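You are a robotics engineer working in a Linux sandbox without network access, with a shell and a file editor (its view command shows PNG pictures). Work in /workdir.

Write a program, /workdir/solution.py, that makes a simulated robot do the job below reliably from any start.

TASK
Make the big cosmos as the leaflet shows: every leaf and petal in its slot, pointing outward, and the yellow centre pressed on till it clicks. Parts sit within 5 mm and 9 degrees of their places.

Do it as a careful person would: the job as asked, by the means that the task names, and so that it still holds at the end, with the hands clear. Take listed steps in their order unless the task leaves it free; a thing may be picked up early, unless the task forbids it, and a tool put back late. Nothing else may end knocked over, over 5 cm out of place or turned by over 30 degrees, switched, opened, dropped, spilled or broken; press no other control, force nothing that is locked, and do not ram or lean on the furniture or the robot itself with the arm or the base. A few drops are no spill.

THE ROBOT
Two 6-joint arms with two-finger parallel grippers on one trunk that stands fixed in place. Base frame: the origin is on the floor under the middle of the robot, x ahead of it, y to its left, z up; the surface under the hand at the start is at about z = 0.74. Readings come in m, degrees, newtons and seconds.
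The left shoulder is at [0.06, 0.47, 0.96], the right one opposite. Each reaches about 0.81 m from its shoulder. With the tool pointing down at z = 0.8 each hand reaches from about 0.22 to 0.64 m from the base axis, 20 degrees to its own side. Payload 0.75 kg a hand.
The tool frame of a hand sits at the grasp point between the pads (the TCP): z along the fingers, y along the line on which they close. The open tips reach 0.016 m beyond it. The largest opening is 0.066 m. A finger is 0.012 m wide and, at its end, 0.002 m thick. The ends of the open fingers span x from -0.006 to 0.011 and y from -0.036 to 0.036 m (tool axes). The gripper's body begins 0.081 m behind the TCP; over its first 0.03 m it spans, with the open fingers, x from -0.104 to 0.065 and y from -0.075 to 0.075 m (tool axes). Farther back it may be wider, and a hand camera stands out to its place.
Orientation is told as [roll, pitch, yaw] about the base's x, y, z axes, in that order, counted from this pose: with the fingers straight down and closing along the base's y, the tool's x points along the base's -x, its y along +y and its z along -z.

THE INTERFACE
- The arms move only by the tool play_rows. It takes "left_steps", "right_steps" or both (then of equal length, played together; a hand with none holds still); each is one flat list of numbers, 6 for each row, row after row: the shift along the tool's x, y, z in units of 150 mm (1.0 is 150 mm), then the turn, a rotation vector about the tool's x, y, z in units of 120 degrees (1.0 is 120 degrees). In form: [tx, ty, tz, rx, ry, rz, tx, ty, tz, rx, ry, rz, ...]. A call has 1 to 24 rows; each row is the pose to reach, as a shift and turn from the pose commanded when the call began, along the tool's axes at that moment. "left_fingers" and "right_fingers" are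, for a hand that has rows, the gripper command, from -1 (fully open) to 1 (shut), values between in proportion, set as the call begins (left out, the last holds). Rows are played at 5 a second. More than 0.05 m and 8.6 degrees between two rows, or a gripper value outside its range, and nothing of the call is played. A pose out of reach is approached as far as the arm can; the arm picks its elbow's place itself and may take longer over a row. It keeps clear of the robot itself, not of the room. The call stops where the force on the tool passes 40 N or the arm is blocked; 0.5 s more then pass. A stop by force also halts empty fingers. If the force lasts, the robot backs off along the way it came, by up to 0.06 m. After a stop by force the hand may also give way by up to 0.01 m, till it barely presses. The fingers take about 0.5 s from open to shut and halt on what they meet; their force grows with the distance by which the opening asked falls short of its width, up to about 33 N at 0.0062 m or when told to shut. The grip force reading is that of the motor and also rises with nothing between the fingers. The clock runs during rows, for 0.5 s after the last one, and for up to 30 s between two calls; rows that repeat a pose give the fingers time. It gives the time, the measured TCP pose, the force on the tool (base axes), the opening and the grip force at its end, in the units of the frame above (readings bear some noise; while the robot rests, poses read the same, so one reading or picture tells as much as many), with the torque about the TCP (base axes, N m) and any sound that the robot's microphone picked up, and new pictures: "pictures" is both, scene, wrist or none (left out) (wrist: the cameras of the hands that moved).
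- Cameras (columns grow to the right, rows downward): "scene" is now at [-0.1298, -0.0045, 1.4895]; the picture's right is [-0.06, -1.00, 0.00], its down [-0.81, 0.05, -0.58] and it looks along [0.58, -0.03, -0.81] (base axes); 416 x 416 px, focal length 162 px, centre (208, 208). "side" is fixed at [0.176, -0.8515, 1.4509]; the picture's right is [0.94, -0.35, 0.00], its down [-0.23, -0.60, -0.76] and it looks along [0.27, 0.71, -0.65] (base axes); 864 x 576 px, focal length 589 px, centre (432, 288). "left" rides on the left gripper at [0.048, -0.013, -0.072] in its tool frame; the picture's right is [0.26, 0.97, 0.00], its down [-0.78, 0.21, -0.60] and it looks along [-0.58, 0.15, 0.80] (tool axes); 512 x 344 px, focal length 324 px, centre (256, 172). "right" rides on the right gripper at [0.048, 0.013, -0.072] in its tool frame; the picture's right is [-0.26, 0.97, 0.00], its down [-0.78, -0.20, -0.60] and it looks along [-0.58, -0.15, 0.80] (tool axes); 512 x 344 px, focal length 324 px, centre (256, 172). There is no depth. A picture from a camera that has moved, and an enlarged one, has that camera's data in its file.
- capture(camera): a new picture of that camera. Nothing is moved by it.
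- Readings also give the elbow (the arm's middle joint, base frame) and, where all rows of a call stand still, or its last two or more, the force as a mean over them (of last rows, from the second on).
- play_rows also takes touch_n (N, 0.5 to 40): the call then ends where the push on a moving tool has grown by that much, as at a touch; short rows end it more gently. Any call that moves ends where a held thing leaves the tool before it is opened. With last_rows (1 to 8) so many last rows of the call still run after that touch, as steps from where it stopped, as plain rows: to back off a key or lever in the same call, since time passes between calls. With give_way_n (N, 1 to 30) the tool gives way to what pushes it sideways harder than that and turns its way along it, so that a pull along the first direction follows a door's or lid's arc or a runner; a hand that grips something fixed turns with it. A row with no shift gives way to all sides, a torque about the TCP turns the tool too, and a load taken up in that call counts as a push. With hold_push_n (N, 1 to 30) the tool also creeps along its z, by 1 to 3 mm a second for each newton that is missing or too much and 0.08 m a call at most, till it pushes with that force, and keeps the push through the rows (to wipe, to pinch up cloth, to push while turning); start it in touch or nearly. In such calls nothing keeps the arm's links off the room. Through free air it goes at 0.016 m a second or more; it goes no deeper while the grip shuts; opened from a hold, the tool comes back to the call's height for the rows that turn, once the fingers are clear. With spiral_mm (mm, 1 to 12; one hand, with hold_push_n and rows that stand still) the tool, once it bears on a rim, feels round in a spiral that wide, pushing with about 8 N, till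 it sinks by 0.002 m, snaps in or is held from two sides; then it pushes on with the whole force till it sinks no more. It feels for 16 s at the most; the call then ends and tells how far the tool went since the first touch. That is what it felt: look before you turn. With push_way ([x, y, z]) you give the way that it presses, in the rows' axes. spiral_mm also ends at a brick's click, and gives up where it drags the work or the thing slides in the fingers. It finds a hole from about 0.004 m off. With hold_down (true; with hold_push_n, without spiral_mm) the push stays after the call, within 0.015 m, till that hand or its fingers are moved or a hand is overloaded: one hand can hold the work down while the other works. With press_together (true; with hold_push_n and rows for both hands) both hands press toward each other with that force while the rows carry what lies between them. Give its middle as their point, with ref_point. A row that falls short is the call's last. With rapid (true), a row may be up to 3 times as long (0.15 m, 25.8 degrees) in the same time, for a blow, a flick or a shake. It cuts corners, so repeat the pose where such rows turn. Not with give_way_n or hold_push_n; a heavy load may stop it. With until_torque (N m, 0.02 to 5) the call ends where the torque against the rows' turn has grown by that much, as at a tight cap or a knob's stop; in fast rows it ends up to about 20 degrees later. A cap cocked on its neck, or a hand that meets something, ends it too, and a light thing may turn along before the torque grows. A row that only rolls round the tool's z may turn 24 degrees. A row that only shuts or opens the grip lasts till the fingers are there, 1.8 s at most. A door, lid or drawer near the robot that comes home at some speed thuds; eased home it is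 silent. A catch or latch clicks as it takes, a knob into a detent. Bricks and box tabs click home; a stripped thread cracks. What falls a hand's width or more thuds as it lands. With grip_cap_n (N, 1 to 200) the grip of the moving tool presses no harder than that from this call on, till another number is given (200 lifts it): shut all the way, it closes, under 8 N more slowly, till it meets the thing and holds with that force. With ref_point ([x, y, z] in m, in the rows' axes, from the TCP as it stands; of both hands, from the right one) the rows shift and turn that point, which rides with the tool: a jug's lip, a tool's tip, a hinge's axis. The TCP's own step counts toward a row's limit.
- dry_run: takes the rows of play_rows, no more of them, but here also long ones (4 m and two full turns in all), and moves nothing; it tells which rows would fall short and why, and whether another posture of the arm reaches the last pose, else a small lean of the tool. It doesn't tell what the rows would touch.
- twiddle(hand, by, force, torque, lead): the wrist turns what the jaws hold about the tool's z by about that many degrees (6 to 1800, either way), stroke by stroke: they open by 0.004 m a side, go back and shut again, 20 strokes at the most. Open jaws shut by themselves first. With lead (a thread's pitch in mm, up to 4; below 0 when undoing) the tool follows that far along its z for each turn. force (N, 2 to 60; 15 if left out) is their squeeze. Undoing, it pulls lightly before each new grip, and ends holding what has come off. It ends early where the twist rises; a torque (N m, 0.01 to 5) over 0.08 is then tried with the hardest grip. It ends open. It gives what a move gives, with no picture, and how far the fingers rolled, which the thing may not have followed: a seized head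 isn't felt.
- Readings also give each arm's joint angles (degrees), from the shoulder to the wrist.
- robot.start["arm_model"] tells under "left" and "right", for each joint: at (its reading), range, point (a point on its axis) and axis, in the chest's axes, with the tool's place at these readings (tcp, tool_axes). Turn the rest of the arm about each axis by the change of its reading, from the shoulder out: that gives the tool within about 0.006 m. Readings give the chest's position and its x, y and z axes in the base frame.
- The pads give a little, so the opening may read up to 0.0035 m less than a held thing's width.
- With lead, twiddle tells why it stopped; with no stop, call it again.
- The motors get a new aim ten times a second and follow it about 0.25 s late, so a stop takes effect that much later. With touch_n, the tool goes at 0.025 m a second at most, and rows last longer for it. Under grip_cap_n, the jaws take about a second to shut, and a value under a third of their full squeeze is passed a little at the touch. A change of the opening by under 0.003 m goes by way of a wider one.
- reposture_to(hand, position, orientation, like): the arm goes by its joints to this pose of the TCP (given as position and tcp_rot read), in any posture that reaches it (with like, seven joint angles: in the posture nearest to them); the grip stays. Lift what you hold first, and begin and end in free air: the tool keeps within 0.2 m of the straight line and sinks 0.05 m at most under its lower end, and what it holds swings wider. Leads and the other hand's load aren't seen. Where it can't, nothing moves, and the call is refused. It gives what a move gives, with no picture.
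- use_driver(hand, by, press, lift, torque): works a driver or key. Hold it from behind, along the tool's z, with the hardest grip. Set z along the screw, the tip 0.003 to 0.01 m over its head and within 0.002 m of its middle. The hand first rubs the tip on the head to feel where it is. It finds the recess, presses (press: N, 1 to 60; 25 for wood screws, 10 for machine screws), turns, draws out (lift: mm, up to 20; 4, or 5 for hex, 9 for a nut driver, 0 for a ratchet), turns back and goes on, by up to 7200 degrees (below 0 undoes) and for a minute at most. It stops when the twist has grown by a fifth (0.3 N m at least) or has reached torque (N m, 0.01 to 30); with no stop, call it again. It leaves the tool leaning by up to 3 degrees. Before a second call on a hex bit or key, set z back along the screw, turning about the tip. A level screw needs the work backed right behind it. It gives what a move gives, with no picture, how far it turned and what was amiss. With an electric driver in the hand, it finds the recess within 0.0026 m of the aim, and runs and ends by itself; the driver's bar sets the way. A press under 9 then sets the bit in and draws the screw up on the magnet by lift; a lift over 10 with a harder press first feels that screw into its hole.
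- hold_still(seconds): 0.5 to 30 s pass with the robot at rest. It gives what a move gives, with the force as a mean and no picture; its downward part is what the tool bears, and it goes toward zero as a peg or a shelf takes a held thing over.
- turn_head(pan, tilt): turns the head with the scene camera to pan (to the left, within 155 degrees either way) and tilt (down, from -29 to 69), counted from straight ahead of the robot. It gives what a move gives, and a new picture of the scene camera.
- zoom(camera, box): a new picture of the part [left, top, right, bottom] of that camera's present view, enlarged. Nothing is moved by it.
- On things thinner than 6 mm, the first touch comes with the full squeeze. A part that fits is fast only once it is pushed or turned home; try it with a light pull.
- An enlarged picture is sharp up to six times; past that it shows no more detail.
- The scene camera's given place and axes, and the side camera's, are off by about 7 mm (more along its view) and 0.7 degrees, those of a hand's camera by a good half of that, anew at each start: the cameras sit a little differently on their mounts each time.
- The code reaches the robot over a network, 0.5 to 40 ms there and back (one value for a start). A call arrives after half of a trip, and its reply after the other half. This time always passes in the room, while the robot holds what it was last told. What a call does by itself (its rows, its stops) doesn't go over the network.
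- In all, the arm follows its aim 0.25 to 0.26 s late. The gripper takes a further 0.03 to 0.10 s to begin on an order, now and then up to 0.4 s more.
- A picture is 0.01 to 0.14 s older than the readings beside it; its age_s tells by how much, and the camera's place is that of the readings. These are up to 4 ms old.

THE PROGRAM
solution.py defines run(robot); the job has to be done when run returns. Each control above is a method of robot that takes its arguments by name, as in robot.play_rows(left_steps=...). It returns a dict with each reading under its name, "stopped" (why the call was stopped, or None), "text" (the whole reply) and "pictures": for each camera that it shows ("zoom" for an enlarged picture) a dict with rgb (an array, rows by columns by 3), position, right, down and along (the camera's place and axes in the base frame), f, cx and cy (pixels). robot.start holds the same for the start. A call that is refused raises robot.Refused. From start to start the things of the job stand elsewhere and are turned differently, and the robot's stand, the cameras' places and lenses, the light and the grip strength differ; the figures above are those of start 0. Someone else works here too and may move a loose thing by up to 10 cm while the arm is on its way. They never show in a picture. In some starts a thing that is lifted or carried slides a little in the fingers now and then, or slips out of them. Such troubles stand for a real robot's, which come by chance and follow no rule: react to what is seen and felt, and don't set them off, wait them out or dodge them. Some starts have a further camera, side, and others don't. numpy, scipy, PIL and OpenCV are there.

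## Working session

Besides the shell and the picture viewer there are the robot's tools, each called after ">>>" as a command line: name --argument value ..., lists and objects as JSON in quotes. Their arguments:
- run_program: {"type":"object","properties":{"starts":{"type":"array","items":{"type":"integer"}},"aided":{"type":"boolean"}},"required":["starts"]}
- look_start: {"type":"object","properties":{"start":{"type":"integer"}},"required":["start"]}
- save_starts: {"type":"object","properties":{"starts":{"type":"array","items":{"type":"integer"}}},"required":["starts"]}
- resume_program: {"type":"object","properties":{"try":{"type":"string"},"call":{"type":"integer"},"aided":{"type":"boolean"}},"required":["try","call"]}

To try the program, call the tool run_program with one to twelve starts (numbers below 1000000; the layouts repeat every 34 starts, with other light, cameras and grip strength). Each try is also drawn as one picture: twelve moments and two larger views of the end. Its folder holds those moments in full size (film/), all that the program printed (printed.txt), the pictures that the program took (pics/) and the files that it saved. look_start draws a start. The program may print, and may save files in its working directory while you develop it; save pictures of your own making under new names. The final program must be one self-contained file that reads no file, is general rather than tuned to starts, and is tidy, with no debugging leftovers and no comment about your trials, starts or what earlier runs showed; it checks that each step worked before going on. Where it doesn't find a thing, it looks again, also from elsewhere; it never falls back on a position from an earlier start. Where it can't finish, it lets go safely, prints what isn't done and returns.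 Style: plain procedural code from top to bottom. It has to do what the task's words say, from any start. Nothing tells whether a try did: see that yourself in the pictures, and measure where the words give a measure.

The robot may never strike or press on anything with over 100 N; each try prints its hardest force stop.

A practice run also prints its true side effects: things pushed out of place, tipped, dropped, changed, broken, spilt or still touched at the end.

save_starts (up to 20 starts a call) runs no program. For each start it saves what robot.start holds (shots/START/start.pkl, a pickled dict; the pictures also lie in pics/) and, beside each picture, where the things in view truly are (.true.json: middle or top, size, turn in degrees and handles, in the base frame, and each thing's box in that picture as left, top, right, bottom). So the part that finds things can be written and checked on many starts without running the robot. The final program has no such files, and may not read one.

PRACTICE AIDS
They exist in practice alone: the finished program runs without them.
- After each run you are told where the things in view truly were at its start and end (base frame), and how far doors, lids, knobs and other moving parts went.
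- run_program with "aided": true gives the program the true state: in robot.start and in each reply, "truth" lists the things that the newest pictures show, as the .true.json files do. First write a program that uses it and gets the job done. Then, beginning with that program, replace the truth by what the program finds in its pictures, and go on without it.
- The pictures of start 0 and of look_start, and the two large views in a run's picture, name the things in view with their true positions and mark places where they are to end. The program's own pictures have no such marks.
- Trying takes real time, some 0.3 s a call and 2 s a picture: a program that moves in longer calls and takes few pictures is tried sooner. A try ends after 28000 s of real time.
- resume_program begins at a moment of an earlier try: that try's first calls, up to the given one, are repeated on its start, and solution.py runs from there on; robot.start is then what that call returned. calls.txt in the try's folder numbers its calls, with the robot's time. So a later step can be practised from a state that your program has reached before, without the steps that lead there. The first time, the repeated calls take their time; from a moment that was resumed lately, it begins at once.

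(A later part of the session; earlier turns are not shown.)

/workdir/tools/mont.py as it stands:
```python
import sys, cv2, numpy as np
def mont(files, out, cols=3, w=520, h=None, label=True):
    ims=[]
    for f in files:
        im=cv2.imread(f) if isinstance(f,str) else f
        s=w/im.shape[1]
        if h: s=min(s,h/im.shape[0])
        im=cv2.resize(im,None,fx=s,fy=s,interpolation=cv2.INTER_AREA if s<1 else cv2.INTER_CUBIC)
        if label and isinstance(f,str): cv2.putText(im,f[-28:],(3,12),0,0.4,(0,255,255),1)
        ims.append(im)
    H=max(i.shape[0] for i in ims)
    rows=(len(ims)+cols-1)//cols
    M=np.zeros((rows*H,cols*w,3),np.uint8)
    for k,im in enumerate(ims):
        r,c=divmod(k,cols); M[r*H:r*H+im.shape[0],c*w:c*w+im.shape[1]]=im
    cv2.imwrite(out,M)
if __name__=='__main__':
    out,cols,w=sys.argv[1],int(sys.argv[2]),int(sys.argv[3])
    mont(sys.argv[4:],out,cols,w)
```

```bash
cd /workdir; cat runs/007*/printed.txt runs/008*/printed.txt
```

```text
dead-band servo
[ 1.3  1.5 -6.4] [-1.4 -0.3  4.5] [ 4.3 -4.   8.3] [-2.9  1.7 -2.9] [ 0.1  -2.47  2.76  0.08 -2.39 -0.73]
   down [ 1.   0.1 -0.4] [-0.6 -2.1  3.5] [ 0.2  0.4 -2.2] [0.5 0.9 0.1]
[-3.6 -0.1 -1.7] [2.  0.1 2.1] [-1.3 -1.8  1.1] [ 1.1 -0.3  3.2] [ 0.14 -0.48  1.75  0.05 -1.23 -0.51]
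   down [ -2.    2.  -12.4] [ 2.   0.9 -1.8] [-0.1 -0.5 -1.4] [ 0.9  1.4 -0.3]
[-0.7 -1.7  3.9] [ 0.4  0.  -2.2] [-0.2 -2.2  1.4] [-0.   1.2 -3.7] [ 0.11 -2.14  2.34  0.06 -1.92 -0.59]
   down [-0.7  0.2 -0.9] [ 1.4  1.2 -0.2] [-2.4  1.  -9.1] [1.9 0.6 2.9]
[-0.2 -2.3  7.5] [-0.   0.6  1.6] [ 0.4 -1.2  0.5] [-0.   2.  -4.5] [ 0.09 -1.8   1.62 -0.   -1.28 -0.29]
   down [ 1.1 -2.2  4.1] [-0.1  1.8 -4. ] [-0.  -1.   2.1] [-0.2  2.  -0.4]
repeat approach
[  0.3   0.1 -11.1] [-0.7  0.7 21.3] [ -0.9  -0.1 -14.9] [-1.3 -1.2 19.4]
   down [-1.2 -0.5  4.6] [-1.1  0.4  3.9] [-2.   1.3  4.1] [-1.8  1.2  3.6]
[-2.4  2.3 -1.2] [-0.9 -0.3  0.4] [-0.3 -0.8  1.6] [ 0.3  0.4 -2.1]
   down [ 0.1  0.7 -1.7] [ 0.5  0.4 -1.4] [ 0.6  0.5 -0.1] [-0.   0.9 -1.3]
[-2.9  1.7  6.7] [-0.8 -1.4  7.6] [ -1.5   0.5 -11.4] [ 0.8 -0.4  1.5]
   down [ 0.3  0.3 -1.7] [ 1.   0.8 -2.9] [ 0.7  1.5 -4. ] [ 1.  1. -3.]
dead-band servo
[-1.6  0.8  2.8] [0.9 1.8 2. ] [-0.6 -0.6  0.3] [2.4 0.4 2.3] [-0.11  0.78  1.18 -0.36 -3.32  0.58]
   down [-2.  -0.4 -1.4] [3.1 0.3 0.3] [-2.4 -1.4  0.1] [ 0.7  2.7 -1.9]
[ 2.8 -3.2  3.6] [-0.4  0.8 -1.2] [-0.5 -0.6  0.7] [-1.3  1.2 -2.2] [-0.01  0.6   1.05 -0.17 -2.98  0.42]
   down [ 1.7 -0.   2.5] [-1.2  1.  -1.3] [ 0.1 -1.3  0. ] [-0.   3.  -1.7]
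[ 1.5 -4.   5.2] [-0.5  2.1 -0.6] [-0.2 -1.8  0.4] [ 0.5  2.4 -0.8] [ 0.04  0.8   1.36 -0.59 -3.45  0.5 ]
   down [-1.7  0.6 -2.3] [ 2.2 -0.9  2.1] [-1.4  0.5 -1.3] [-0.4  1.9 -2.2]
[ 2.1 -2.7  3.4] [-1.   2.1 -1.5] [ 0.9 -2.4  0.9] [-1.2 -0.5 -0.2] [ 0.11  0.85  1.1  -0.19 -3.08  0.73]
   down [-0.7  1.9 -2. ] [ 1.8 -3.   1.3] [-1.8  3.9 -3.9] [ 1.7 -1.5  2.1]
repeat approach
[-3.9  3.  13.3] [ 1.3 -0.7  7. ] [ 1.   0.3 -0.2] [ 0.9  0.3 -0.7]
   down [ 1.   0.3 -0.9] [ 0.5  0.5 -1.1] [ 0.4  0.5 -0.1] [ 0.7  0.5 -0.2]
Traceback (most recent call last):
  File "solution.py", line 106, in run
    r=play(h,[B,B]+line(B,A,.004)+[A]); e=tip(read(r,h))-tip(U); off-=e; o.append((e*1000).round(1))
  File "solution.py", line 50, in play
    out=S.robot.play_rows(**{h+'_steps':[float(x) for x in rows]},**kw)
Refused: row 1 steps farther than a row can; nothing moved
dead-band servo
[-0.5  2.1 -8.6] [-0.3 -1.6  1.1] [ 0.6  1.5 -2.7] [-1.3 -1.9  2.3] [-0.06 -1.55  1.93  0.47 -1.58 -0.64]
   down [ 1.1  1.  -1.9] [-0.2 -0.7  0.5] [-1.1  0.7 -2.1] [-1.7  0.5 -0.6]
[ 0.2 -0.5 -2.5] [-1.4  0.1 -2.6] [3.3 0.1 3.6] [-1.9  1.7 -3.8] [ 0.03 -0.99  1.68  0.13 -1.35 -0.64]
   down [ 1.5  0.2 -2.9] [-2.2  0.9 -6.6] [-0.3  2.  -1.2] [ 1.1 -4.   4. ]
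[1.3 1.4 1.2] [-2.2 -0.2 -3.2] [ 1.5  1.1 -0.2] [-0.8 -0.7  0.4] [ 0.08 -1.73  1.65  0.29 -1.35 -0.47]
   down [0.8 1.2 3. ] [-1.  -0.7 -0.1] [1.9 0.9 2.8] [-0.5  0.7 -5.2]
[2.1 1.1 2.1] [-1.9 -1.8  1.7] [ 1.8  0.9 -2.7] [-1.6 -2.3 -2.3] [ 0.07 -1.89  2.06  0.25 -1.68 -0.52]
   down [ 0.9  2.1 -0.4] [-2.  -1.5  1.3] [2.3 1.5 3.4] [-2.2 -1.6 -1.4]
repeat approach
[-0.5  1.1 -6.7] [ 0.3 -0.1 -6.7] [-0.  -0.7 17.5] [ -0.6   1.1 -14. ]
   down [ -0.8   1.3 -13.6] [ -1.2   1.8 -14.1] [ -0.8   1.3 -12.5] [ -1.5   2.  -13.3]
[-1.   1.2 -6.7] [-0.1  0.1  5. ] [ 0.  -0.3 -1.2] [-0.6  0.7 -2.4]
   down [-1.   0.8 -4.2] [-0.  -0.1 -1.3] [-0.  -0.2 -2.9] [-0.6  0.8 -5.9]
[-0.5  2.4 -0.3] [ 0.7 -0.1 -1.3] [ 0.2 -0.4  3.1] [ 0.5 -1.  -2.3]
   down [-0.4  0.  -6.2] [-0.2  0.3 -7.4] [-0.6  1.  -9.6] [ -1.5   0.7 -10.3]
dead-band servo
[0.1 1.1 4. ] [ 0.8 -0.3  1.5] [-0.7 -0.7  0.1] [ 0.8  1.7 -0. ] [-0.11 -0.2   0.91 -0.12 -2.05  0.16]
   down [-1.3  0.6 -1.2] [ 1.6 -0.5  1.3] [-2.  -0.1 -0.7] [-0.6  1.  -0.7]
[ 2.2 -1.4  2.7] [-1.3  1.  -2.1] [ 2.  -0.7  1.8] [-0.4  0.4 -0.6] [-0.09 -0.03  0.79 -0.15 -1.86  0.07]
   down [-1.4 -0.6 -1.8] [ 0.4  1.7 -1.3] [-2.4  0.1 -0.5] [ 1.5 -0.1  1.6]
[ 0.9 -2.3  1.2] [-0.1  2.1 -1.2] [ 0.6 -2.   0.9] [ 0.9  1.  -0.3] [-0.11 -0.3   0.99 -0.19 -2.   -0.16]
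   down [-2.6  0.  -0.1] [ 2.1  0.7 -0.1] [-1.7 -0.2 -1.3] [-0.1  0.2 -1. ]
[ 1.5 -0.5  1.7] [-3.3  1.4 -2.3] [ 3.6 -2.   1.8] [-1.  -0.6  0.2] [-0.1  -0.29  1.04  0.14 -2.03 -0.18]
   down [-0.3  2.8 -2.1] [ 0.2 -1.2  0.7] [ 0.2  0.8 -1.4] [-0.3 -0.5 -0.3]
repeat approach
[-1.4  0.9  6.6] [ 0.7 -0.6  3.9] [0.1 0.4 0.6] [ 0.2 -0.1 -0.2]
   down [ 0.3 -0.  -0.9] [ 0.4 -0.1 -0.6] [ 0.5 -0.3 -1.4] [ 0.2  0.1 -1.3]
[-2.4  0.9  4. ] [0.6 0.5 5.2] [ 2.  -0.4  1.5] [ 0.1  1.4 -2.6]
   down [ 0.4  1.5 -0.7] [0.1 1.5 0.1] [0.4 1.6 0.2] [0.5 1.3 0.8]
[0.5 2.5 5.9] [ 0.9 -0.   4.6] [ 0.  -0.5  0.8] [-1.1  0.7 -2. ]
   down [-0.9  0.3 -0.4] [-0.7  0.1  0.1] [-1.   0.2  0. ] [-1.2  0.4 -0.5]cat: 'runs/008*/printed.txt': No such file or directory
```

```bash
cd /workdir; ls; ls dev tools runs; cat dev/lib0.py
```

```text
dev
pics
runs
shots
solution.py
start0
tmp
tools
dev:
cal1.py
cal2.pkl
cal2.py
cal3.py
cal4.py
cal5.py
cal6.py
cal7.py
e1.py
e2.py
e3.py
e4.py
kin.py
lib0.py
log9.pkl
log9b.pkl
part_G.pkl
part_L.pkl
part_S.pkl

runs:
002_start1
003_start0
004_start1
005_start9
006_start9
007_start12
007_start9

tools:
lay.py
mont.py
showlog.py
top.py
import time, pickle
import numpy as np, cv2
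from scipy.spatial.transform import Rotation as Rot
np.set_printoptions(precision=4, suppress=True, linewidth=160)
D=np.radians
def rx(a): c,s=np.cos(a),np.sin(a); return np.array([[1,0,0],[0,c,-s],[0,s,c]])
def ry(a): c,s=np.cos(a),np.sin(a); return np.array([[c,0,s],[0,1,0],[-s,0,c]])
def rz(a): c,s=np.cos(a),np.sin(a); return np.array([[c,-s,0],[s,c,0],[0,0,1]])
def pose(R,p):
    T=np.eye(4); T[:3,:3]=R; T[:3,3]=p; return T
def inv(T): return pose(T[:3,:3].T,-T[:3,:3].T@T[:3,3])
def rvec(R): return Rot.from_matrix(R).as_rotvec()
def rmat(v): return Rot.from_rotvec(v).as_matrix()
DOWN=np.diag([-1.,1,-1])
SH={'left':np.array([.06,.47,.96]),'right':np.array([.06,-.47,.96])}
def fk(h,q):
    R1=rz(q[0]); w=SH[h]+R1@(ry(q[1])@[.0595,0,.3]+ry(q[1]+q[2])@[0,0,.3])
    R=R1@ry(q[1]+q[2])@rz(q[3])@ry(q[4])@rz(q[5])
    return pose(R,w+.1998*R[:,2])
L1=np.hypot(.0595,.3); A1=np.arctan2(.0595,.3)
def ik(h,T):
    w=T[:3,3]-.1998*T[:3,2]-SH[h]
    d=np.linalg.norm(w); c=(d*d-L1*L1-.09)/(2*L1*.3)
    if abs(c)>1: return None
    b=np.arccos(c); q1=np.arctan2(w[1],w[0])
    q2=np.arctan2(np.hypot(w[0],w[1]),w[2])-np.arctan2(.3*np.sin(b),L1+.3*np.cos(b))-A1
    q3=b+A1
    M=(rz(q1)@ry(q2+q3)).T@T[:3,:3]
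    q5=np.arccos(np.clip(M[2,2],-1,1)); q4=np.arctan2(M[1,2],M[0,2]); q6=np.arctan2(M[2,1],-M[2,0])
    return np.array([q1,q2,q3,q4,q5,q6])
def joints(r,h):
    a=D(r[h+'_joint angles']); s=-1 if h=='left' else 1
    return np.array([s*a[0],a[1],a[3],s*a[4],a[5],s*a[6]])
def read(r,h):
    a=D(r[h+'_tcp_rot']); return pose(rz(a[2])@ry(a[1])@rx(a[0])@DOWN,r[h+'_position'])
def tool(p,yaw,lean=0):
    "blade direction yaw (tool -x), lean: hand tips toward the blade direction"
    return pose(rz(D(yaw))@ry(D(lean))@DOWN,p)
class S: pass
def init(robot):
    S.robot=robot; S.r=robot.start; S.cmd={}; S.log=[]
    for h in SH:
        T=read(S.r,h); S.cmd[h]=pose(DOWN,T[:3,3])
def play(h,Ts,**kw):
    out=None
    for k in range(0,len(Ts),24):
        rows=[]; C=inv(S.cmd[h])
        for T in Ts[k:k+24]:
            X=C@T; rows+=list(X[:3,3]/.15)+list(rvec(X[:3,:3])/D(120))
        out=S.robot.play_rows(**{h+'_steps':[float(x) for x in rows]},**kw)
        S.cmd[h]=Ts[k:k+24][-1]; S.r=out
        if out['stopped']: print('STOP',out['text']); break
    return out
def line(A,B,step=.03,astep=7):
    v=rvec(A[:3,:3].T@B[:3,:3]); n=max(1,int(np.ceil(max(np.linalg.norm(B[:3,3]-A[:3,3])/step,np.linalg.norm(v)/D(astep)))))
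    return [pose(A[:3,:3]@rmat(v*t),A[:3,3]*(1-t)+B[:3,3]*t) for t in np.arange(1,n+1)/n]
def jpath(h,A,B):
    qa,qb=ik(h,A),ik(h,B)
    for n in range(1,200):
        Ts=[fk(h,qa+(qb-qa)*t) for t in np.arange(0,n+1)/n]
        if all(np.linalg.norm(a[:3,3]-b[:3,3])<.04 and np.linalg.norm(rvec(a[:3,:3].T@b[:3,:3]))<D(8) for a,b in zip(Ts,Ts[1:])): return Ts[1:]
def err(h):
    T=read(S.r,h); C=S.cmd[h]
    return np.r_[(T[:3,3]-C[:3,3])*1000,np.degrees(rvec(T[:3,:3]@C[:3,:3].T))].round(1)
def zoom_at(cam,pic,P,half):
    d=np.array(P)-pic['position']; z=d@pic['along']; u=d@pic['right']/z*pic['f']+pic['cx']; v=d@pic['down']/z*pic['f']+pic['cy']
    H,W=pic['rgb'].shape[:2]; b=half*pic['f']/z; a=b*W/H
    a=min(a,W/2); b=min(b,H/2)
    u=np.clip(u,a,W-a); v=np.clip(v,b,H-b)
    return S.robot.zoom(camera=cam,box=[float(u-a),float(v-b),float(u+a),float(v+b)])['pictures']['zoom']
```

View /workdir/start0/pics/000_side.png

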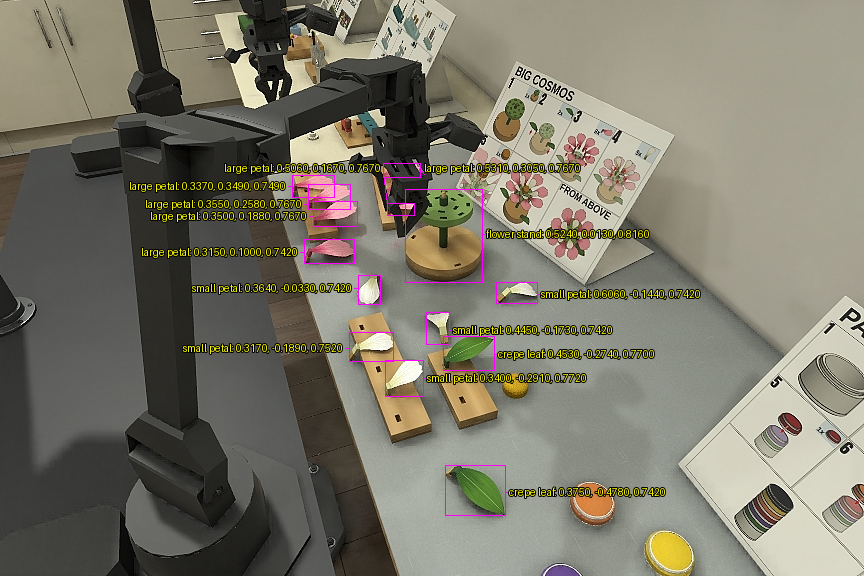

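```bash
cd /workdir; cat dev/cal2.py; cat dev/cal1.py | head -40; cat dev/cal7.py; cat tools/lay.py; ls runs/*/ | head -80
```

```text
exec(open('/workdir/dev/cal1.py').read().split("if __name__")[0])
from scipy.ndimage import map_coordinates, gaussian_filter
import sys; sys.path.insert(0,'/workdir/tools')
from mont import mont
G=dict(r1=.046,r2=.0255,w=.0125,t=.0065,rd=.057,hd=.012,rb=.008,hb=.02,rp=.004,hp=.034,zb=-.094,rB=.075,rl=.064,a1=D(0),a2=D(150),rs=.007)
keys=[k for k in G if k!='r1']
def slot(r,a,z,g,n=6):
    P=[];Tn=[]
    for s in (-1,1):
        for u in np.linspace(-.35,.35,n):
            P.append([r+s*g['t']/2,u*g['w'],z]);Tn.append([0,s,0])
        for u in np.linspace(-.25,.25,3):
            P.append([r+u*g['t'],s*g['w']/2,z]);Tn.append([-s,0,0])
    return np.array(P)@rz(a).T,np.array(Tn)@rz(a).T
def circ(r,z,a): return np.c_[r*np.cos(a),r*np.sin(a),np.full(len(a),z)],np.c_[-np.sin(a),np.cos(a),0*a]
def sil(r,z0,z1,C):
    a=np.arctan2(C[1],C[0]); b=np.arccos(r/np.hypot(*C[:2])); P=[];Tn=[]
    for s in (-1,1):
        for z in np.linspace(z0,z1,8): P.append([r*np.cos(a+s*b),r*np.sin(a+s*b),z]);Tn.append([0,0,s])
    return np.array(P),np.array(Tn)
def model(g,C,full,C0):
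    E=[slot(g['r1'],D(45*k),0,g) for k in range(8)]+[slot(g['r2'],D(18+72*k),0,g) for k in range(5)]
    E.append(circ(g['rd'],0,np.linspace(0,6.28,60)))
    if full:
        a=np.arctan2(C0[1],C0[0])
        E.append(circ(g['rd'],-g['hd'],a+np.linspace(-.9,.9,20)))
        E.append(sil(g['rb'],.003,g['hb']-.003,C)); E.append(circ(g['rb'],0,a+np.linspace(-1,1,10)))
        E.append(circ(g['rb'],g['hb'],a+np.r_[np.linspace(1.7,2.2,5),-np.linspace(1.7,2.2,5)]))
        E.append(sil(g['rp'],g['hb']+.002,g['hp']-.005,C))
        E.append(circ(g['rB'],g['zb'],a+np.linspace(1.4,4.9,40)))
        E.append(sil(g['rs'],g['zb']+.003,g['zb']+.03,C))
        E+=[slot(g['rl'],g['a1'],g['zb'],g),slot(g['rl'],g['a2'],g['zb'],g)]
    return np.vstack([e[0] for e in E]),np.vstack([e[1] for e in E])
def search(p,T,P,Tn,rng):
    uv=proj(p,T,P); t=proj(p,T,P+1e-4*Tn)-uv; t/=np.linalg.norm(t,axis=1)[:,None]; n=np.c_[t[:,1],-t[:,0]]
    s=np.arange(-rng-1,rng+1.01,.25); X=uv[:,None]+n[:,None]*s[:,None]
    im=p['_s']; v=np.stack([map_coordinates(im[...,c],[X[...,1]-.5,X[...,0]-.5],order=3,mode='nearest') for c in range(3)],-1)
    gr=np.linalg.norm(v[:,8:]-v[:,:-8],axis=-1); k=gr.argmax(1); H,W=im.shape[:2]
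    ok=(k>0)&(k<gr.shape[1]-1)&(gr.max(1)>12)&(uv[:,0]>3)&(uv[:,0]<W-3)&(uv[:,1]>3)&(uv[:,1]<H-3)
    return uv+n*s[4:-4][k][:,None],n,ok
def upd(T,x): return pose(rmat(x[:3]),x[3:])@T
def draw(p,T,P):
    im=cv2.resize(p['rgb'][...,::-1],None,fx=1.5,fy=1.5,interpolation=cv2.INTER_CUBIC)
    for u in proj(p,T,P)*1.5: cv2.circle(im,(int(u[0]),int(u[1])),1,(0,0,255),-1)
    return im
def holes(p):
    im=p['rgb'].astype(float)
    g=((im[...,1]>im[...,0]*1.08)&(im[...,1]>im[...,2]*1.3)&(im[...,1]>85)).astype('u1')
    cs,hi=cv2.findContours(g,cv2.RETR_CCOMP,cv2.CHAIN_APPROX_NONE); out=[]
    for c,h in zip(cs,hi[0]):
        a=cv2.contourArea(c)
        if h[3]>=0 and 60<a<1500: m=cv2.moments(c); out.append(np.array([m['m10'],m['m01']])/a+.5)
    return np.array(out)
W=pose(rz(D(-90)),[.463,0,.858])
if __name__=='__main__':
  Ts=[];ps=[]
  SC=np.array([[r*np.cos(a),r*np.sin(a),0] for r,a in [(.046,D(45*k)) for k in range(8)]+[(.0255,D(18+72*k)) for k in range(5)]])
  for i in range(5):
    p=L[i]['zoom']; p['_s']=gaussian_filter(p['rgb'].astype(float),(.6,.6,0)); T=inv(W)@camT(p); h=holes(p)
    sh=h.mean(0)-proj(p,T,SC).mean(0)
    for it in range(4):
        u=proj(p,T,SC)+(sh if it==0 else 0); k=np.linalg.norm(h[:,None]-u,axis=2).argmin(1)
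        T=upd(T,least_squares(lambda x:(proj(p,upd(T,x),SC[k])-h).ravel(),np.zeros(6),loss='cauchy',f_scale=3).x)
    Ts.append(T);ps.append(p)
  def fit(ps,Ts,full,rngs,free):
    for rng in rngs:
        M=[search(p,T,*model(G,T[:3,3],full,T[:3,3]),rng) for p,T in zip(ps,Ts)]
        def res(x):
            g=dict(G); g.update({k:G[k]+d for k,d in zip(free,x)}); o=[]
            for j,(p,T,(e,n,ok)) in enumerate(zip(ps,Ts,M)):
                U=upd(T,x[len(free)+6*j:][:6]); o.append((((proj(p,U,model(g,U[:3,3],full,T[:3,3])[0])-e)*n).sum(1))[ok])
            return np.concatenate(o+[x*5])
        s=least_squares(res,np.zeros(len(free)+6*len(ps)),loss='cauchy',f_scale=rng/6,x_scale=.001,max_nfev=15)
        for k,d in zip(free,s.x): G[k]+=d
        Ts[:]=[upd(T,s.x[len(free)+6*j:][:6]) for j,T in enumerate(Ts)]
        print(rng,np.median(abs(s.fun)),{k:round(v*1000,2) for k,v in G.items()})
  fit(ps,Ts,False,[6,3,2],['r2','w','t','rd'])
  for i,T in enumerate(Ts):
    E=W@T@inv(camT(ps[i])); e=L[i]; tcp=np.array(e['r']['left_position'])
    print('true-read: rot',np.degrees(rvec(E[:3,:3])).round(1),'tcp',((E[:3,:3]@tcp+E[:3,3]-tcp)*1000).round(1))
  pickle.dump((G,Ts),open('/workdir/dev/cal2.pkl','wb'))
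  ims=[]
  for i in (0,1,2,3):
    p=L[i]['pic']; ims.append(draw(p,Ts[i],model(G,Ts[i][:3,3],True,Ts[i][:3,3])[0]))
  mont(ims,'/workdir/tmp/a.png',2,768)
exec(open('/workdir/dev/lib0.py').read())
from scipy.optimize import least_squares
L=pickle.load(open('/workdir/dev/log9.pkl','rb'))
def camT(p):
    R=np.c_[p['right'],p['down'],p['along']]; U,_,V=np.linalg.svd(R); return pose(U@V,p['position'])
def proj(p,T,P):
    Q=(P-T[:3,3])@T[:3,:3]; return Q[...,:2]/Q[...,2:]*p['f']+[p['cx'],p['cy']]
if __name__=='__main__':
  for i in range(5):
    p=L[i]['zoom']; im=p['rgb'].astype(float)
    g=((im[...,1]>im[...,0]*1.08)&(im[...,1]>im[...,2]*1.3)&(im[...,1]>85)).astype('u1')
    cs,hi=cv2.findContours(g,cv2.RETR_CCOMP,cv2.CHAIN_APPROX_NONE)
    T=camT(p); out=[]
    for c,h in zip(cs,hi[0]):
        a=cv2.contourArea(c)
        if h[3]>=0 and 100<a<1500:
            m=cv2.moments(c); uv=np.array([m['m10'],m['m01']])/a
            d=T[:3,:3]@np.r_[(uv-[p['cx'],p['cy']])/p['f'],1]; P=T[:3,3]+d*(.857-T[2,3])/d[2]
            out.append(P[:2])
    out=np.array(out); print(i,p['f'],len(out))
    if i==4 or i==0:
        r=np.linalg.norm(out-out.mean(0),axis=1); o=out[r>.033]; 
        s=least_squares(lambda x:np.linalg.norm(o-x[:2],axis=1)-x[2],np.r_[out.mean(0),.04]).x; print(s)
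        d=out-s[:2]; print(np.c_[np.linalg.norm(d,axis=1)*1000,np.degrees(np.arctan2(d[:,1],d[:,0]))+90])
  # camera in tool frame
  for i in (0,1,2,20,21,22):
    e=L[i]; X=inv(read(e['r'],e['h']))@camT(e['pic']); print(e['h'],X[:3].ravel())
exec(open('/workdir/dev/cal2.py').read().split("if __name__=='__main__'")[0])
Lb=pickle.load(open('/workdir/dev/log9b.pkl','rb'))
views=[];grp={}
def nomcam(h):
    s=1 if h=='left' else -1
    a=np.array([-.577,.1525*s,.8025]);a/=np.linalg.norm(a); r=np.array([.2555*s,.9668,0]); r-=a*(r@a); r/=np.linalg.norm(r)
    return pose(np.c_[r,np.cross(a,r),a],[.0485,-.0125*s,-.072])
for e in Lb:
    if e['tag']=='fing' and e['r'][e['h']+'_opening']>.01: views.append((e['pic'],e['h'],e['r'][e['h']+'_opening'],grp.setdefault((9,e['h']),len(grp))))
Xs=[]
for s in range(20):
    d=pickle.load(open(f'/workdir/shots/{s}/start.pkl','rb'))
    for h in ('left','right'):
        views.append((d['pictures'][h],h,d[h+'_opening'],grp.setdefault((s,h),len(grp))))
        X=inv(nomcam(h))@inv(read(d,h))@camT(d['pictures'][h]); Xs.append(np.r_[np.degrees(rvec(X[:3,:3])),X[:3,3]*1000])
Xs=np.array(Xs); print(Xs[::2].mean(0),Xs[1::2].mean(0),Xs.std(0))
V=np.array([[8,0,16],[-3,0,16],[-13,3,-14],[8,1.5,16],[18,12,-14]],float)
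def fmodel(V,op):
    P=[];Tn=[]
    for s in (1,-1):
        Q=(V/1000+[0,op/2,0])*[1,s,1]
        for i,j,n,a in ((0,1,5,.25),(1,2,12,.08),(3,4,10,.08)):
            t=np.linspace(a,1-a,n)[:,None]; P.append(Q[i]+(Q[j]-Q[i])*t); Tn.append(np.tile((Q[j]-Q[i])/np.linalg.norm(Q[j]-Q[i]),(n,1)))
    return np.vstack(P),np.vstack(Tn)
for p,*_ in views:
    g=p['rgb'].astype(float).mean(2); g=np.clip(g,35,110); p['_s']=gaussian_filter(g,.8)[...,None].repeat(3,2)
X=np.zeros((len(grp),6)); V0=V.copy()
def cam(h,x): T=nomcam(h); return pose(rmat(x[:3])@T[:3,:3],T[:3,3]+x[3:])
for rng in (30,25,15,8,5,3,2,2):
    M=[search(p,cam(h,X[g]),*fmodel(V,op),rng) for p,h,op,g in views]
    def rv(V,x,k):
        p,h,op,g=views[k]; e,n,ok=M[k]; r=(((proj(p,cam(h,x),fmodel(V,op)[0])-e)*n).sum(1))[ok]/(rng/5); return np.sign(r)*np.sqrt(np.log1p(r*r))
    def res(x):
        V1=V+x[:15].reshape(-1,3)*1000; X1=X+x[15:].reshape(-1,6)
        return np.concatenate([rv(V1,X1[v[3]],k) for k,v in enumerate(views)]+[(X1/[.005,.005,.005,.0025,.0025,.0025]).ravel(),((V1-V0)/[[2,2,2],[2,2,2],[5,5,.01],[2,2,2],[5,5,.01]]).ravel()])
    sp=np.zeros((len(res(np.zeros(15+X.size))),15+X.size),bool); sp[:,:15]=1; a=0
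    for k,v in enumerate(views): n=M[k][2].sum(); sp[a:a+n,15+6*v[3]:21+6*v[3]]=1; a+=n
    sp[a:a+X.size,15:]=np.eye(X.size,dtype=bool)
    sol=least_squares(res,np.zeros(15+X.size),x_scale=.001,max_nfev=8,jac_sparsity=sp)
    V=V+sol.x[:15].reshape(-1,3)*1000; X=X+sol.x[15:].reshape(-1,6)
    print(rng,np.median(abs(sol.fun[:a]))*rng/5)
print(V.round(2)); print((X[:,3:]*1000).mean(0),(X[:,3:]*1000).std(0),np.degrees(X[:,:3]).std(0)); print(X[:2]*1000)
print([round(float(np.median(abs(rv(V,X[v[3]],k))))*.4,2) for k,v in enumerate(views)])
mont([draw(p,cam(h,X[g]),fmodel(V,op)[0]) for p,h,op,g in [views[i] for i in (0,2,7,10,15,20)]],'/workdir/tmp/a.png',3,520)
import json,glob,numpy as np,cv2,pickle
from collections import Counter
ims=[]
for s in range(20):
    T={}
    t=json.load(open(f'shots/{s}/pics/000_scene.true.json'))['things']
    d=pickle.load(open(f'shots/{s}/start.pkl','rb'))
    print(s, Counter(x['name'] for x in t), list(d['pictures']))
    for x in t:
        print('   ',x['name'][:7],x['centre'],x['yaw'],x['tilt'], end=';')
    print()
runs/002_start1/:
pics

runs/003_start0/:
calls.txt
film
film.png
pics
printed.txt
solution.py

runs/004_start1/:
calls.txt
film
film.png
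pics
printed.txt
solution.py

runs/005_start9/:
calls.txt
film
film.png
log.pkl
pics
printed.txt
solution.py

runs/006_start9/:
calls.txt
film
film.png
log.pkl
pics
printed.txt
solution.py

runs/007_start12/:
calls.txt
film
film.png
pics
printed.txt
solution.py

runs/007_start9/:
calls.txt
film
film.png
log.pkl
pics
printed.txt
solution.py
```

View /workdir/start0/pics/000_scene.png

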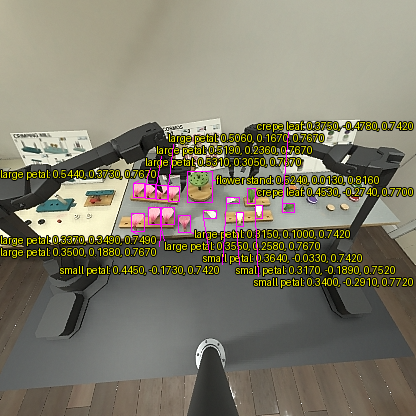

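```bash
cd /workdir; cat tools/showlog.py; python -c "
import pickle
L=pickle.load(open('dev/log9.pkl','rb'))
for i,e in enumerate(L): print(i,e['tag'],e['h'],[k for k in e])
"; python - <<'E'
import sys,pickle; sys.path.insert(0,'/workdir/tools')
from mont import mont
L=pickle.load(open('/workdir/dev/log9.pkl','rb'))
mont([L[i]['pic']['rgb'][...,::-1].copy() for i in (0,2,5,8,11,14,18,21,27,29,32,33)],'/workdir/tmp/a.png',3,512)
E
cat shots/0/pics/000_scene.true.json | head -60
```

```text
import pickle,sys,cv2
sys.path.insert(0,'/workdir/tools')
from mont import mont
L=pickle.load(open(sys.argv[1],'rb')); tags=sys.argv[2].split(','); key=sys.argv[3]
ims=[]
for i,e in enumerate(L):
    if e['tag'] in tags:
        im=e[key]['rgb'][...,::-1].copy(); cv2.putText(im,f"{i} {e['tag']}",(4,16),0,.6,(0,255,255),1); ims.append(im)
mont(ims,sys.argv[4],int(sys.argv[5]),int(sys.argv[6]))
0 stand left ['tag', 'h', 'r', 'pic', 'zoom', 'cmd']
1 stand left ['tag', 'h', 'r', 'pic', 'zoom', 'cmd']
2 stand left ['tag', 'h', 'r', 'pic', 'zoom', 'cmd']
3 stand left ['tag', 'h', 'r', 'pic', 'zoom', 'cmd']
4 stand left ['tag', 'h', 'r', 'pic', 'zoom', 'cmd']
5 standside left ['tag', 'h', 'r', 'pic', 'zoom', 'cmd']
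6 standside left ['tag', 'h', 'r', 'pic', 'zoom', 'cmd']
7 standside left ['tag', 'h', 'r', 'pic', 'zoom', 'cmd']
8 Lup left ['tag', 'h', 'r', 'pic', 'zoom', 'cmd']
9 Lup left ['tag', 'h', 'r', 'pic', 'zoom', 'cmd']
10 Lup left ['tag', 'h', 'r', 'pic', 'zoom', 'cmd']
11 Lup left ['tag', 'h', 'r', 'pic', 'zoom', 'cmd']
12 Lup left ['tag', 'h', 'r', 'pic', 'zoom', 'cmd']
13 Lup left ['tag', 'h', 'r', 'pic', 'zoom', 'cmd']
14 Llie left ['tag', 'h', 'r', 'pic', 'zoom', 'cmd']
15 Llie left ['tag', 'h', 'r', 'pic', 'zoom', 'cmd']
16 Llie left ['tag', 'h', 'r', 'pic', 'zoom', 'cmd']
17 Llie left ['tag', 'h', 'r', 'pic', 'zoom', 'cmd']
18 Sup right ['tag', 'h', 'r', 'pic', 'zoom', 'cmd']
19 Sup right ['tag', 'h', 'r', 'pic', 'zoom', 'cmd']
20 Sup right ['tag', 'h', 'r', 'pic', 'zoom', 'cmd']
21 Sup right ['tag', 'h', 'r', 'pic', 'zoom', 'cmd']
22 Sup right ['tag', 'h', 'r', 'pic', 'zoom', 'cmd']
23 Slie right ['tag', 'h', 'r', 'pic', 'zoom', 'cmd']
24 Slie right ['tag', 'h', 'r', 'pic', 'zoom', 'cmd']
25 Slie right ['tag', 'h', 'r', 'pic', 'zoom', 'cmd']
26 Slie right ['tag', 'h', 'r', 'pic', 'zoom', 'cmd']
27 Glie right ['tag', 'h', 'r', 'pic', 'zoom', 'cmd']
28 Glie right ['tag', 'h', 'r', 'pic', 'zoom', 'cmd']
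29 Glie right ['tag', 'h', 'r', 'pic', 'zoom', 'cmd']
30 Glie right ['tag', 'h', 'r', 'pic', 'zoom', 'cmd']
31 Glie right ['tag', 'h', 'r', 'pic', 'zoom', 'cmd']
32 centre right ['tag', 'h', 'r', 'pic', 'zoom', 'cmd']
33 centre right ['tag', 'h', 'r', 'pic', 'zoom', 'cmd']
34 grip right ['tag', 'h', 'r', 'zoom', 'cmd']
35 grip right ['tag', 'h', 'r', 'zoom', 'cmd']
36 grip right ['tag', 'h', 'r', 'zoom', 'cmd']
37 grip right ['tag', 'h', 'r', 'zoom', 'cmd']
{"time_s": 0.0, "things": [{"name": "flower stand", "centre": [0.524, 0.013, 0.816], "size": [0.151, 0.151, 0.152], "yaw": -68.0, "tilt": 0, "foot_top_z": [0.74, 0.892], "box": [187, 171, 212, 202]}, {"name": "large petal", "centre": [0.315, 0.1, 0.742], "size": [0.091, 0.064, 0.047], "yaw": 3.0, "tilt": 27, "foot_top_z": [0.701, 0.784], "box": [178, 215, 190, 232]}, {"name": "large petal", "centre": [0.337, 0.349, 0.749], "size": [0.091, 0.064, 0.047], "yaw": -4.0, "tilt": 19, "foot_top_z": [0.712, 0.786], "box": [131, 213, 144, 231]}, {"name": "large petal", "centre": [0.355, 0.258, 0.767], "size": [0.091, 0.064, 0.047], "yaw": -4.0, "tilt": 4, "foot_top_z": [0.74, 0.793], "box": [148, 207, 160, 224]}, {"name": "large petal", "centre": [0.35, 0.188, 0.767], "size": [0.091, 0.064, 0.047], "yaw": -4.0, "tilt": 4, "foot_top_z": [0.74, 0.793], "box": [161, 207, 174, 224]}, {"name": "large petal", "centre": [0.544, 0.373, 0.767], "size": [0.091, 0.064, 0.047], "yaw": -11.0, "tilt": 4, "foot_top_z": [0.74, 0.793], "box": [133, 183, 144, 197]}, {"name": "large petal", "centre": [0.531, 0.305, 0.767], "size": [0.091, 0.064, 0.047], "yaw": -11.0, "tilt": 4, "foot_top_z": [0.74, 0.793], "box": [145, 184, 155, 198]}, {"name": "large petal", "centre": [0.519, 0.236, 0.767], "size": [0.091, 0.064, 0.047], "yaw": -11.0, "tilt": 4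, "foot_top_z": [0.74, 0.793], "box": [156, 185, 167, 199]}, {"name": "large petal", "centre": [0.506, 0.167, 0.767], "size": [0.091, 0.064, 0.047], "yaw": -11.0, "tilt": 4, "foot_top_z": [0.74, 0.793], "box": [168, 186, 179, 201]}, {"name": "small petal", "centre": [0.364, -0.033, 0.742], "size": [0.055, 0.04, 0.056], "yaw": -122.0, "tilt": 47, "foot_top_z": [0.703, 0.781], "box": [203, 210, 216, 218]}, {"name": "small petal", "centre": [0.606, -0.144, 0.742], "size": [0.055, 0.04, 0.056], "yaw": -1.0, "tilt": 47, "foot_top_z": [0.703, 0.781]}, {"name": "small petal", "centre": [0.317, -0.189, 0.752], "size": [0.055, 0.04, 0.056], "yaw": -5.0, "tilt": 32, "foot_top_z": [0.713, 0.79], "box": [236, 212, 243, 226]}, {"name": "small petal", "centre": [0.34, -0.291, 0.772], "size": [0.055, 0.04, 0.056], "yaw": 0.0, "tilt": 4, "foot_top_z": [0.743, 0.802], "box": [255, 205, 262, 218]}, {"name": "small petal", "centre": [0.445, -0.173, 0.742], "size": [0.055, 0.04, 0.056], "yaw": 81.0, "tilt": 47, "foot_top_z": [0.703, 0.781], "box": [226, 197, 239, 203]}, {"name": "crepe leaf", "centre": [0.453, -0.274, 0.77], "size": [0.08, 0.04, 0.054], "yaw": -1.0, "tilt": 4, "foot_top_z": [0.741, 0.8], "box": [247, 188, 255, 203]}, {"name": "crepe leaf", "centre": [0.375, -0.478, 0.742], "size": [0.08, 0.04, 0.054], "yaw": -61.0, "tilt": 34, "foot_top_z": [0.697, 0.787], "box": [282, 203, 294, 212]}]}
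```

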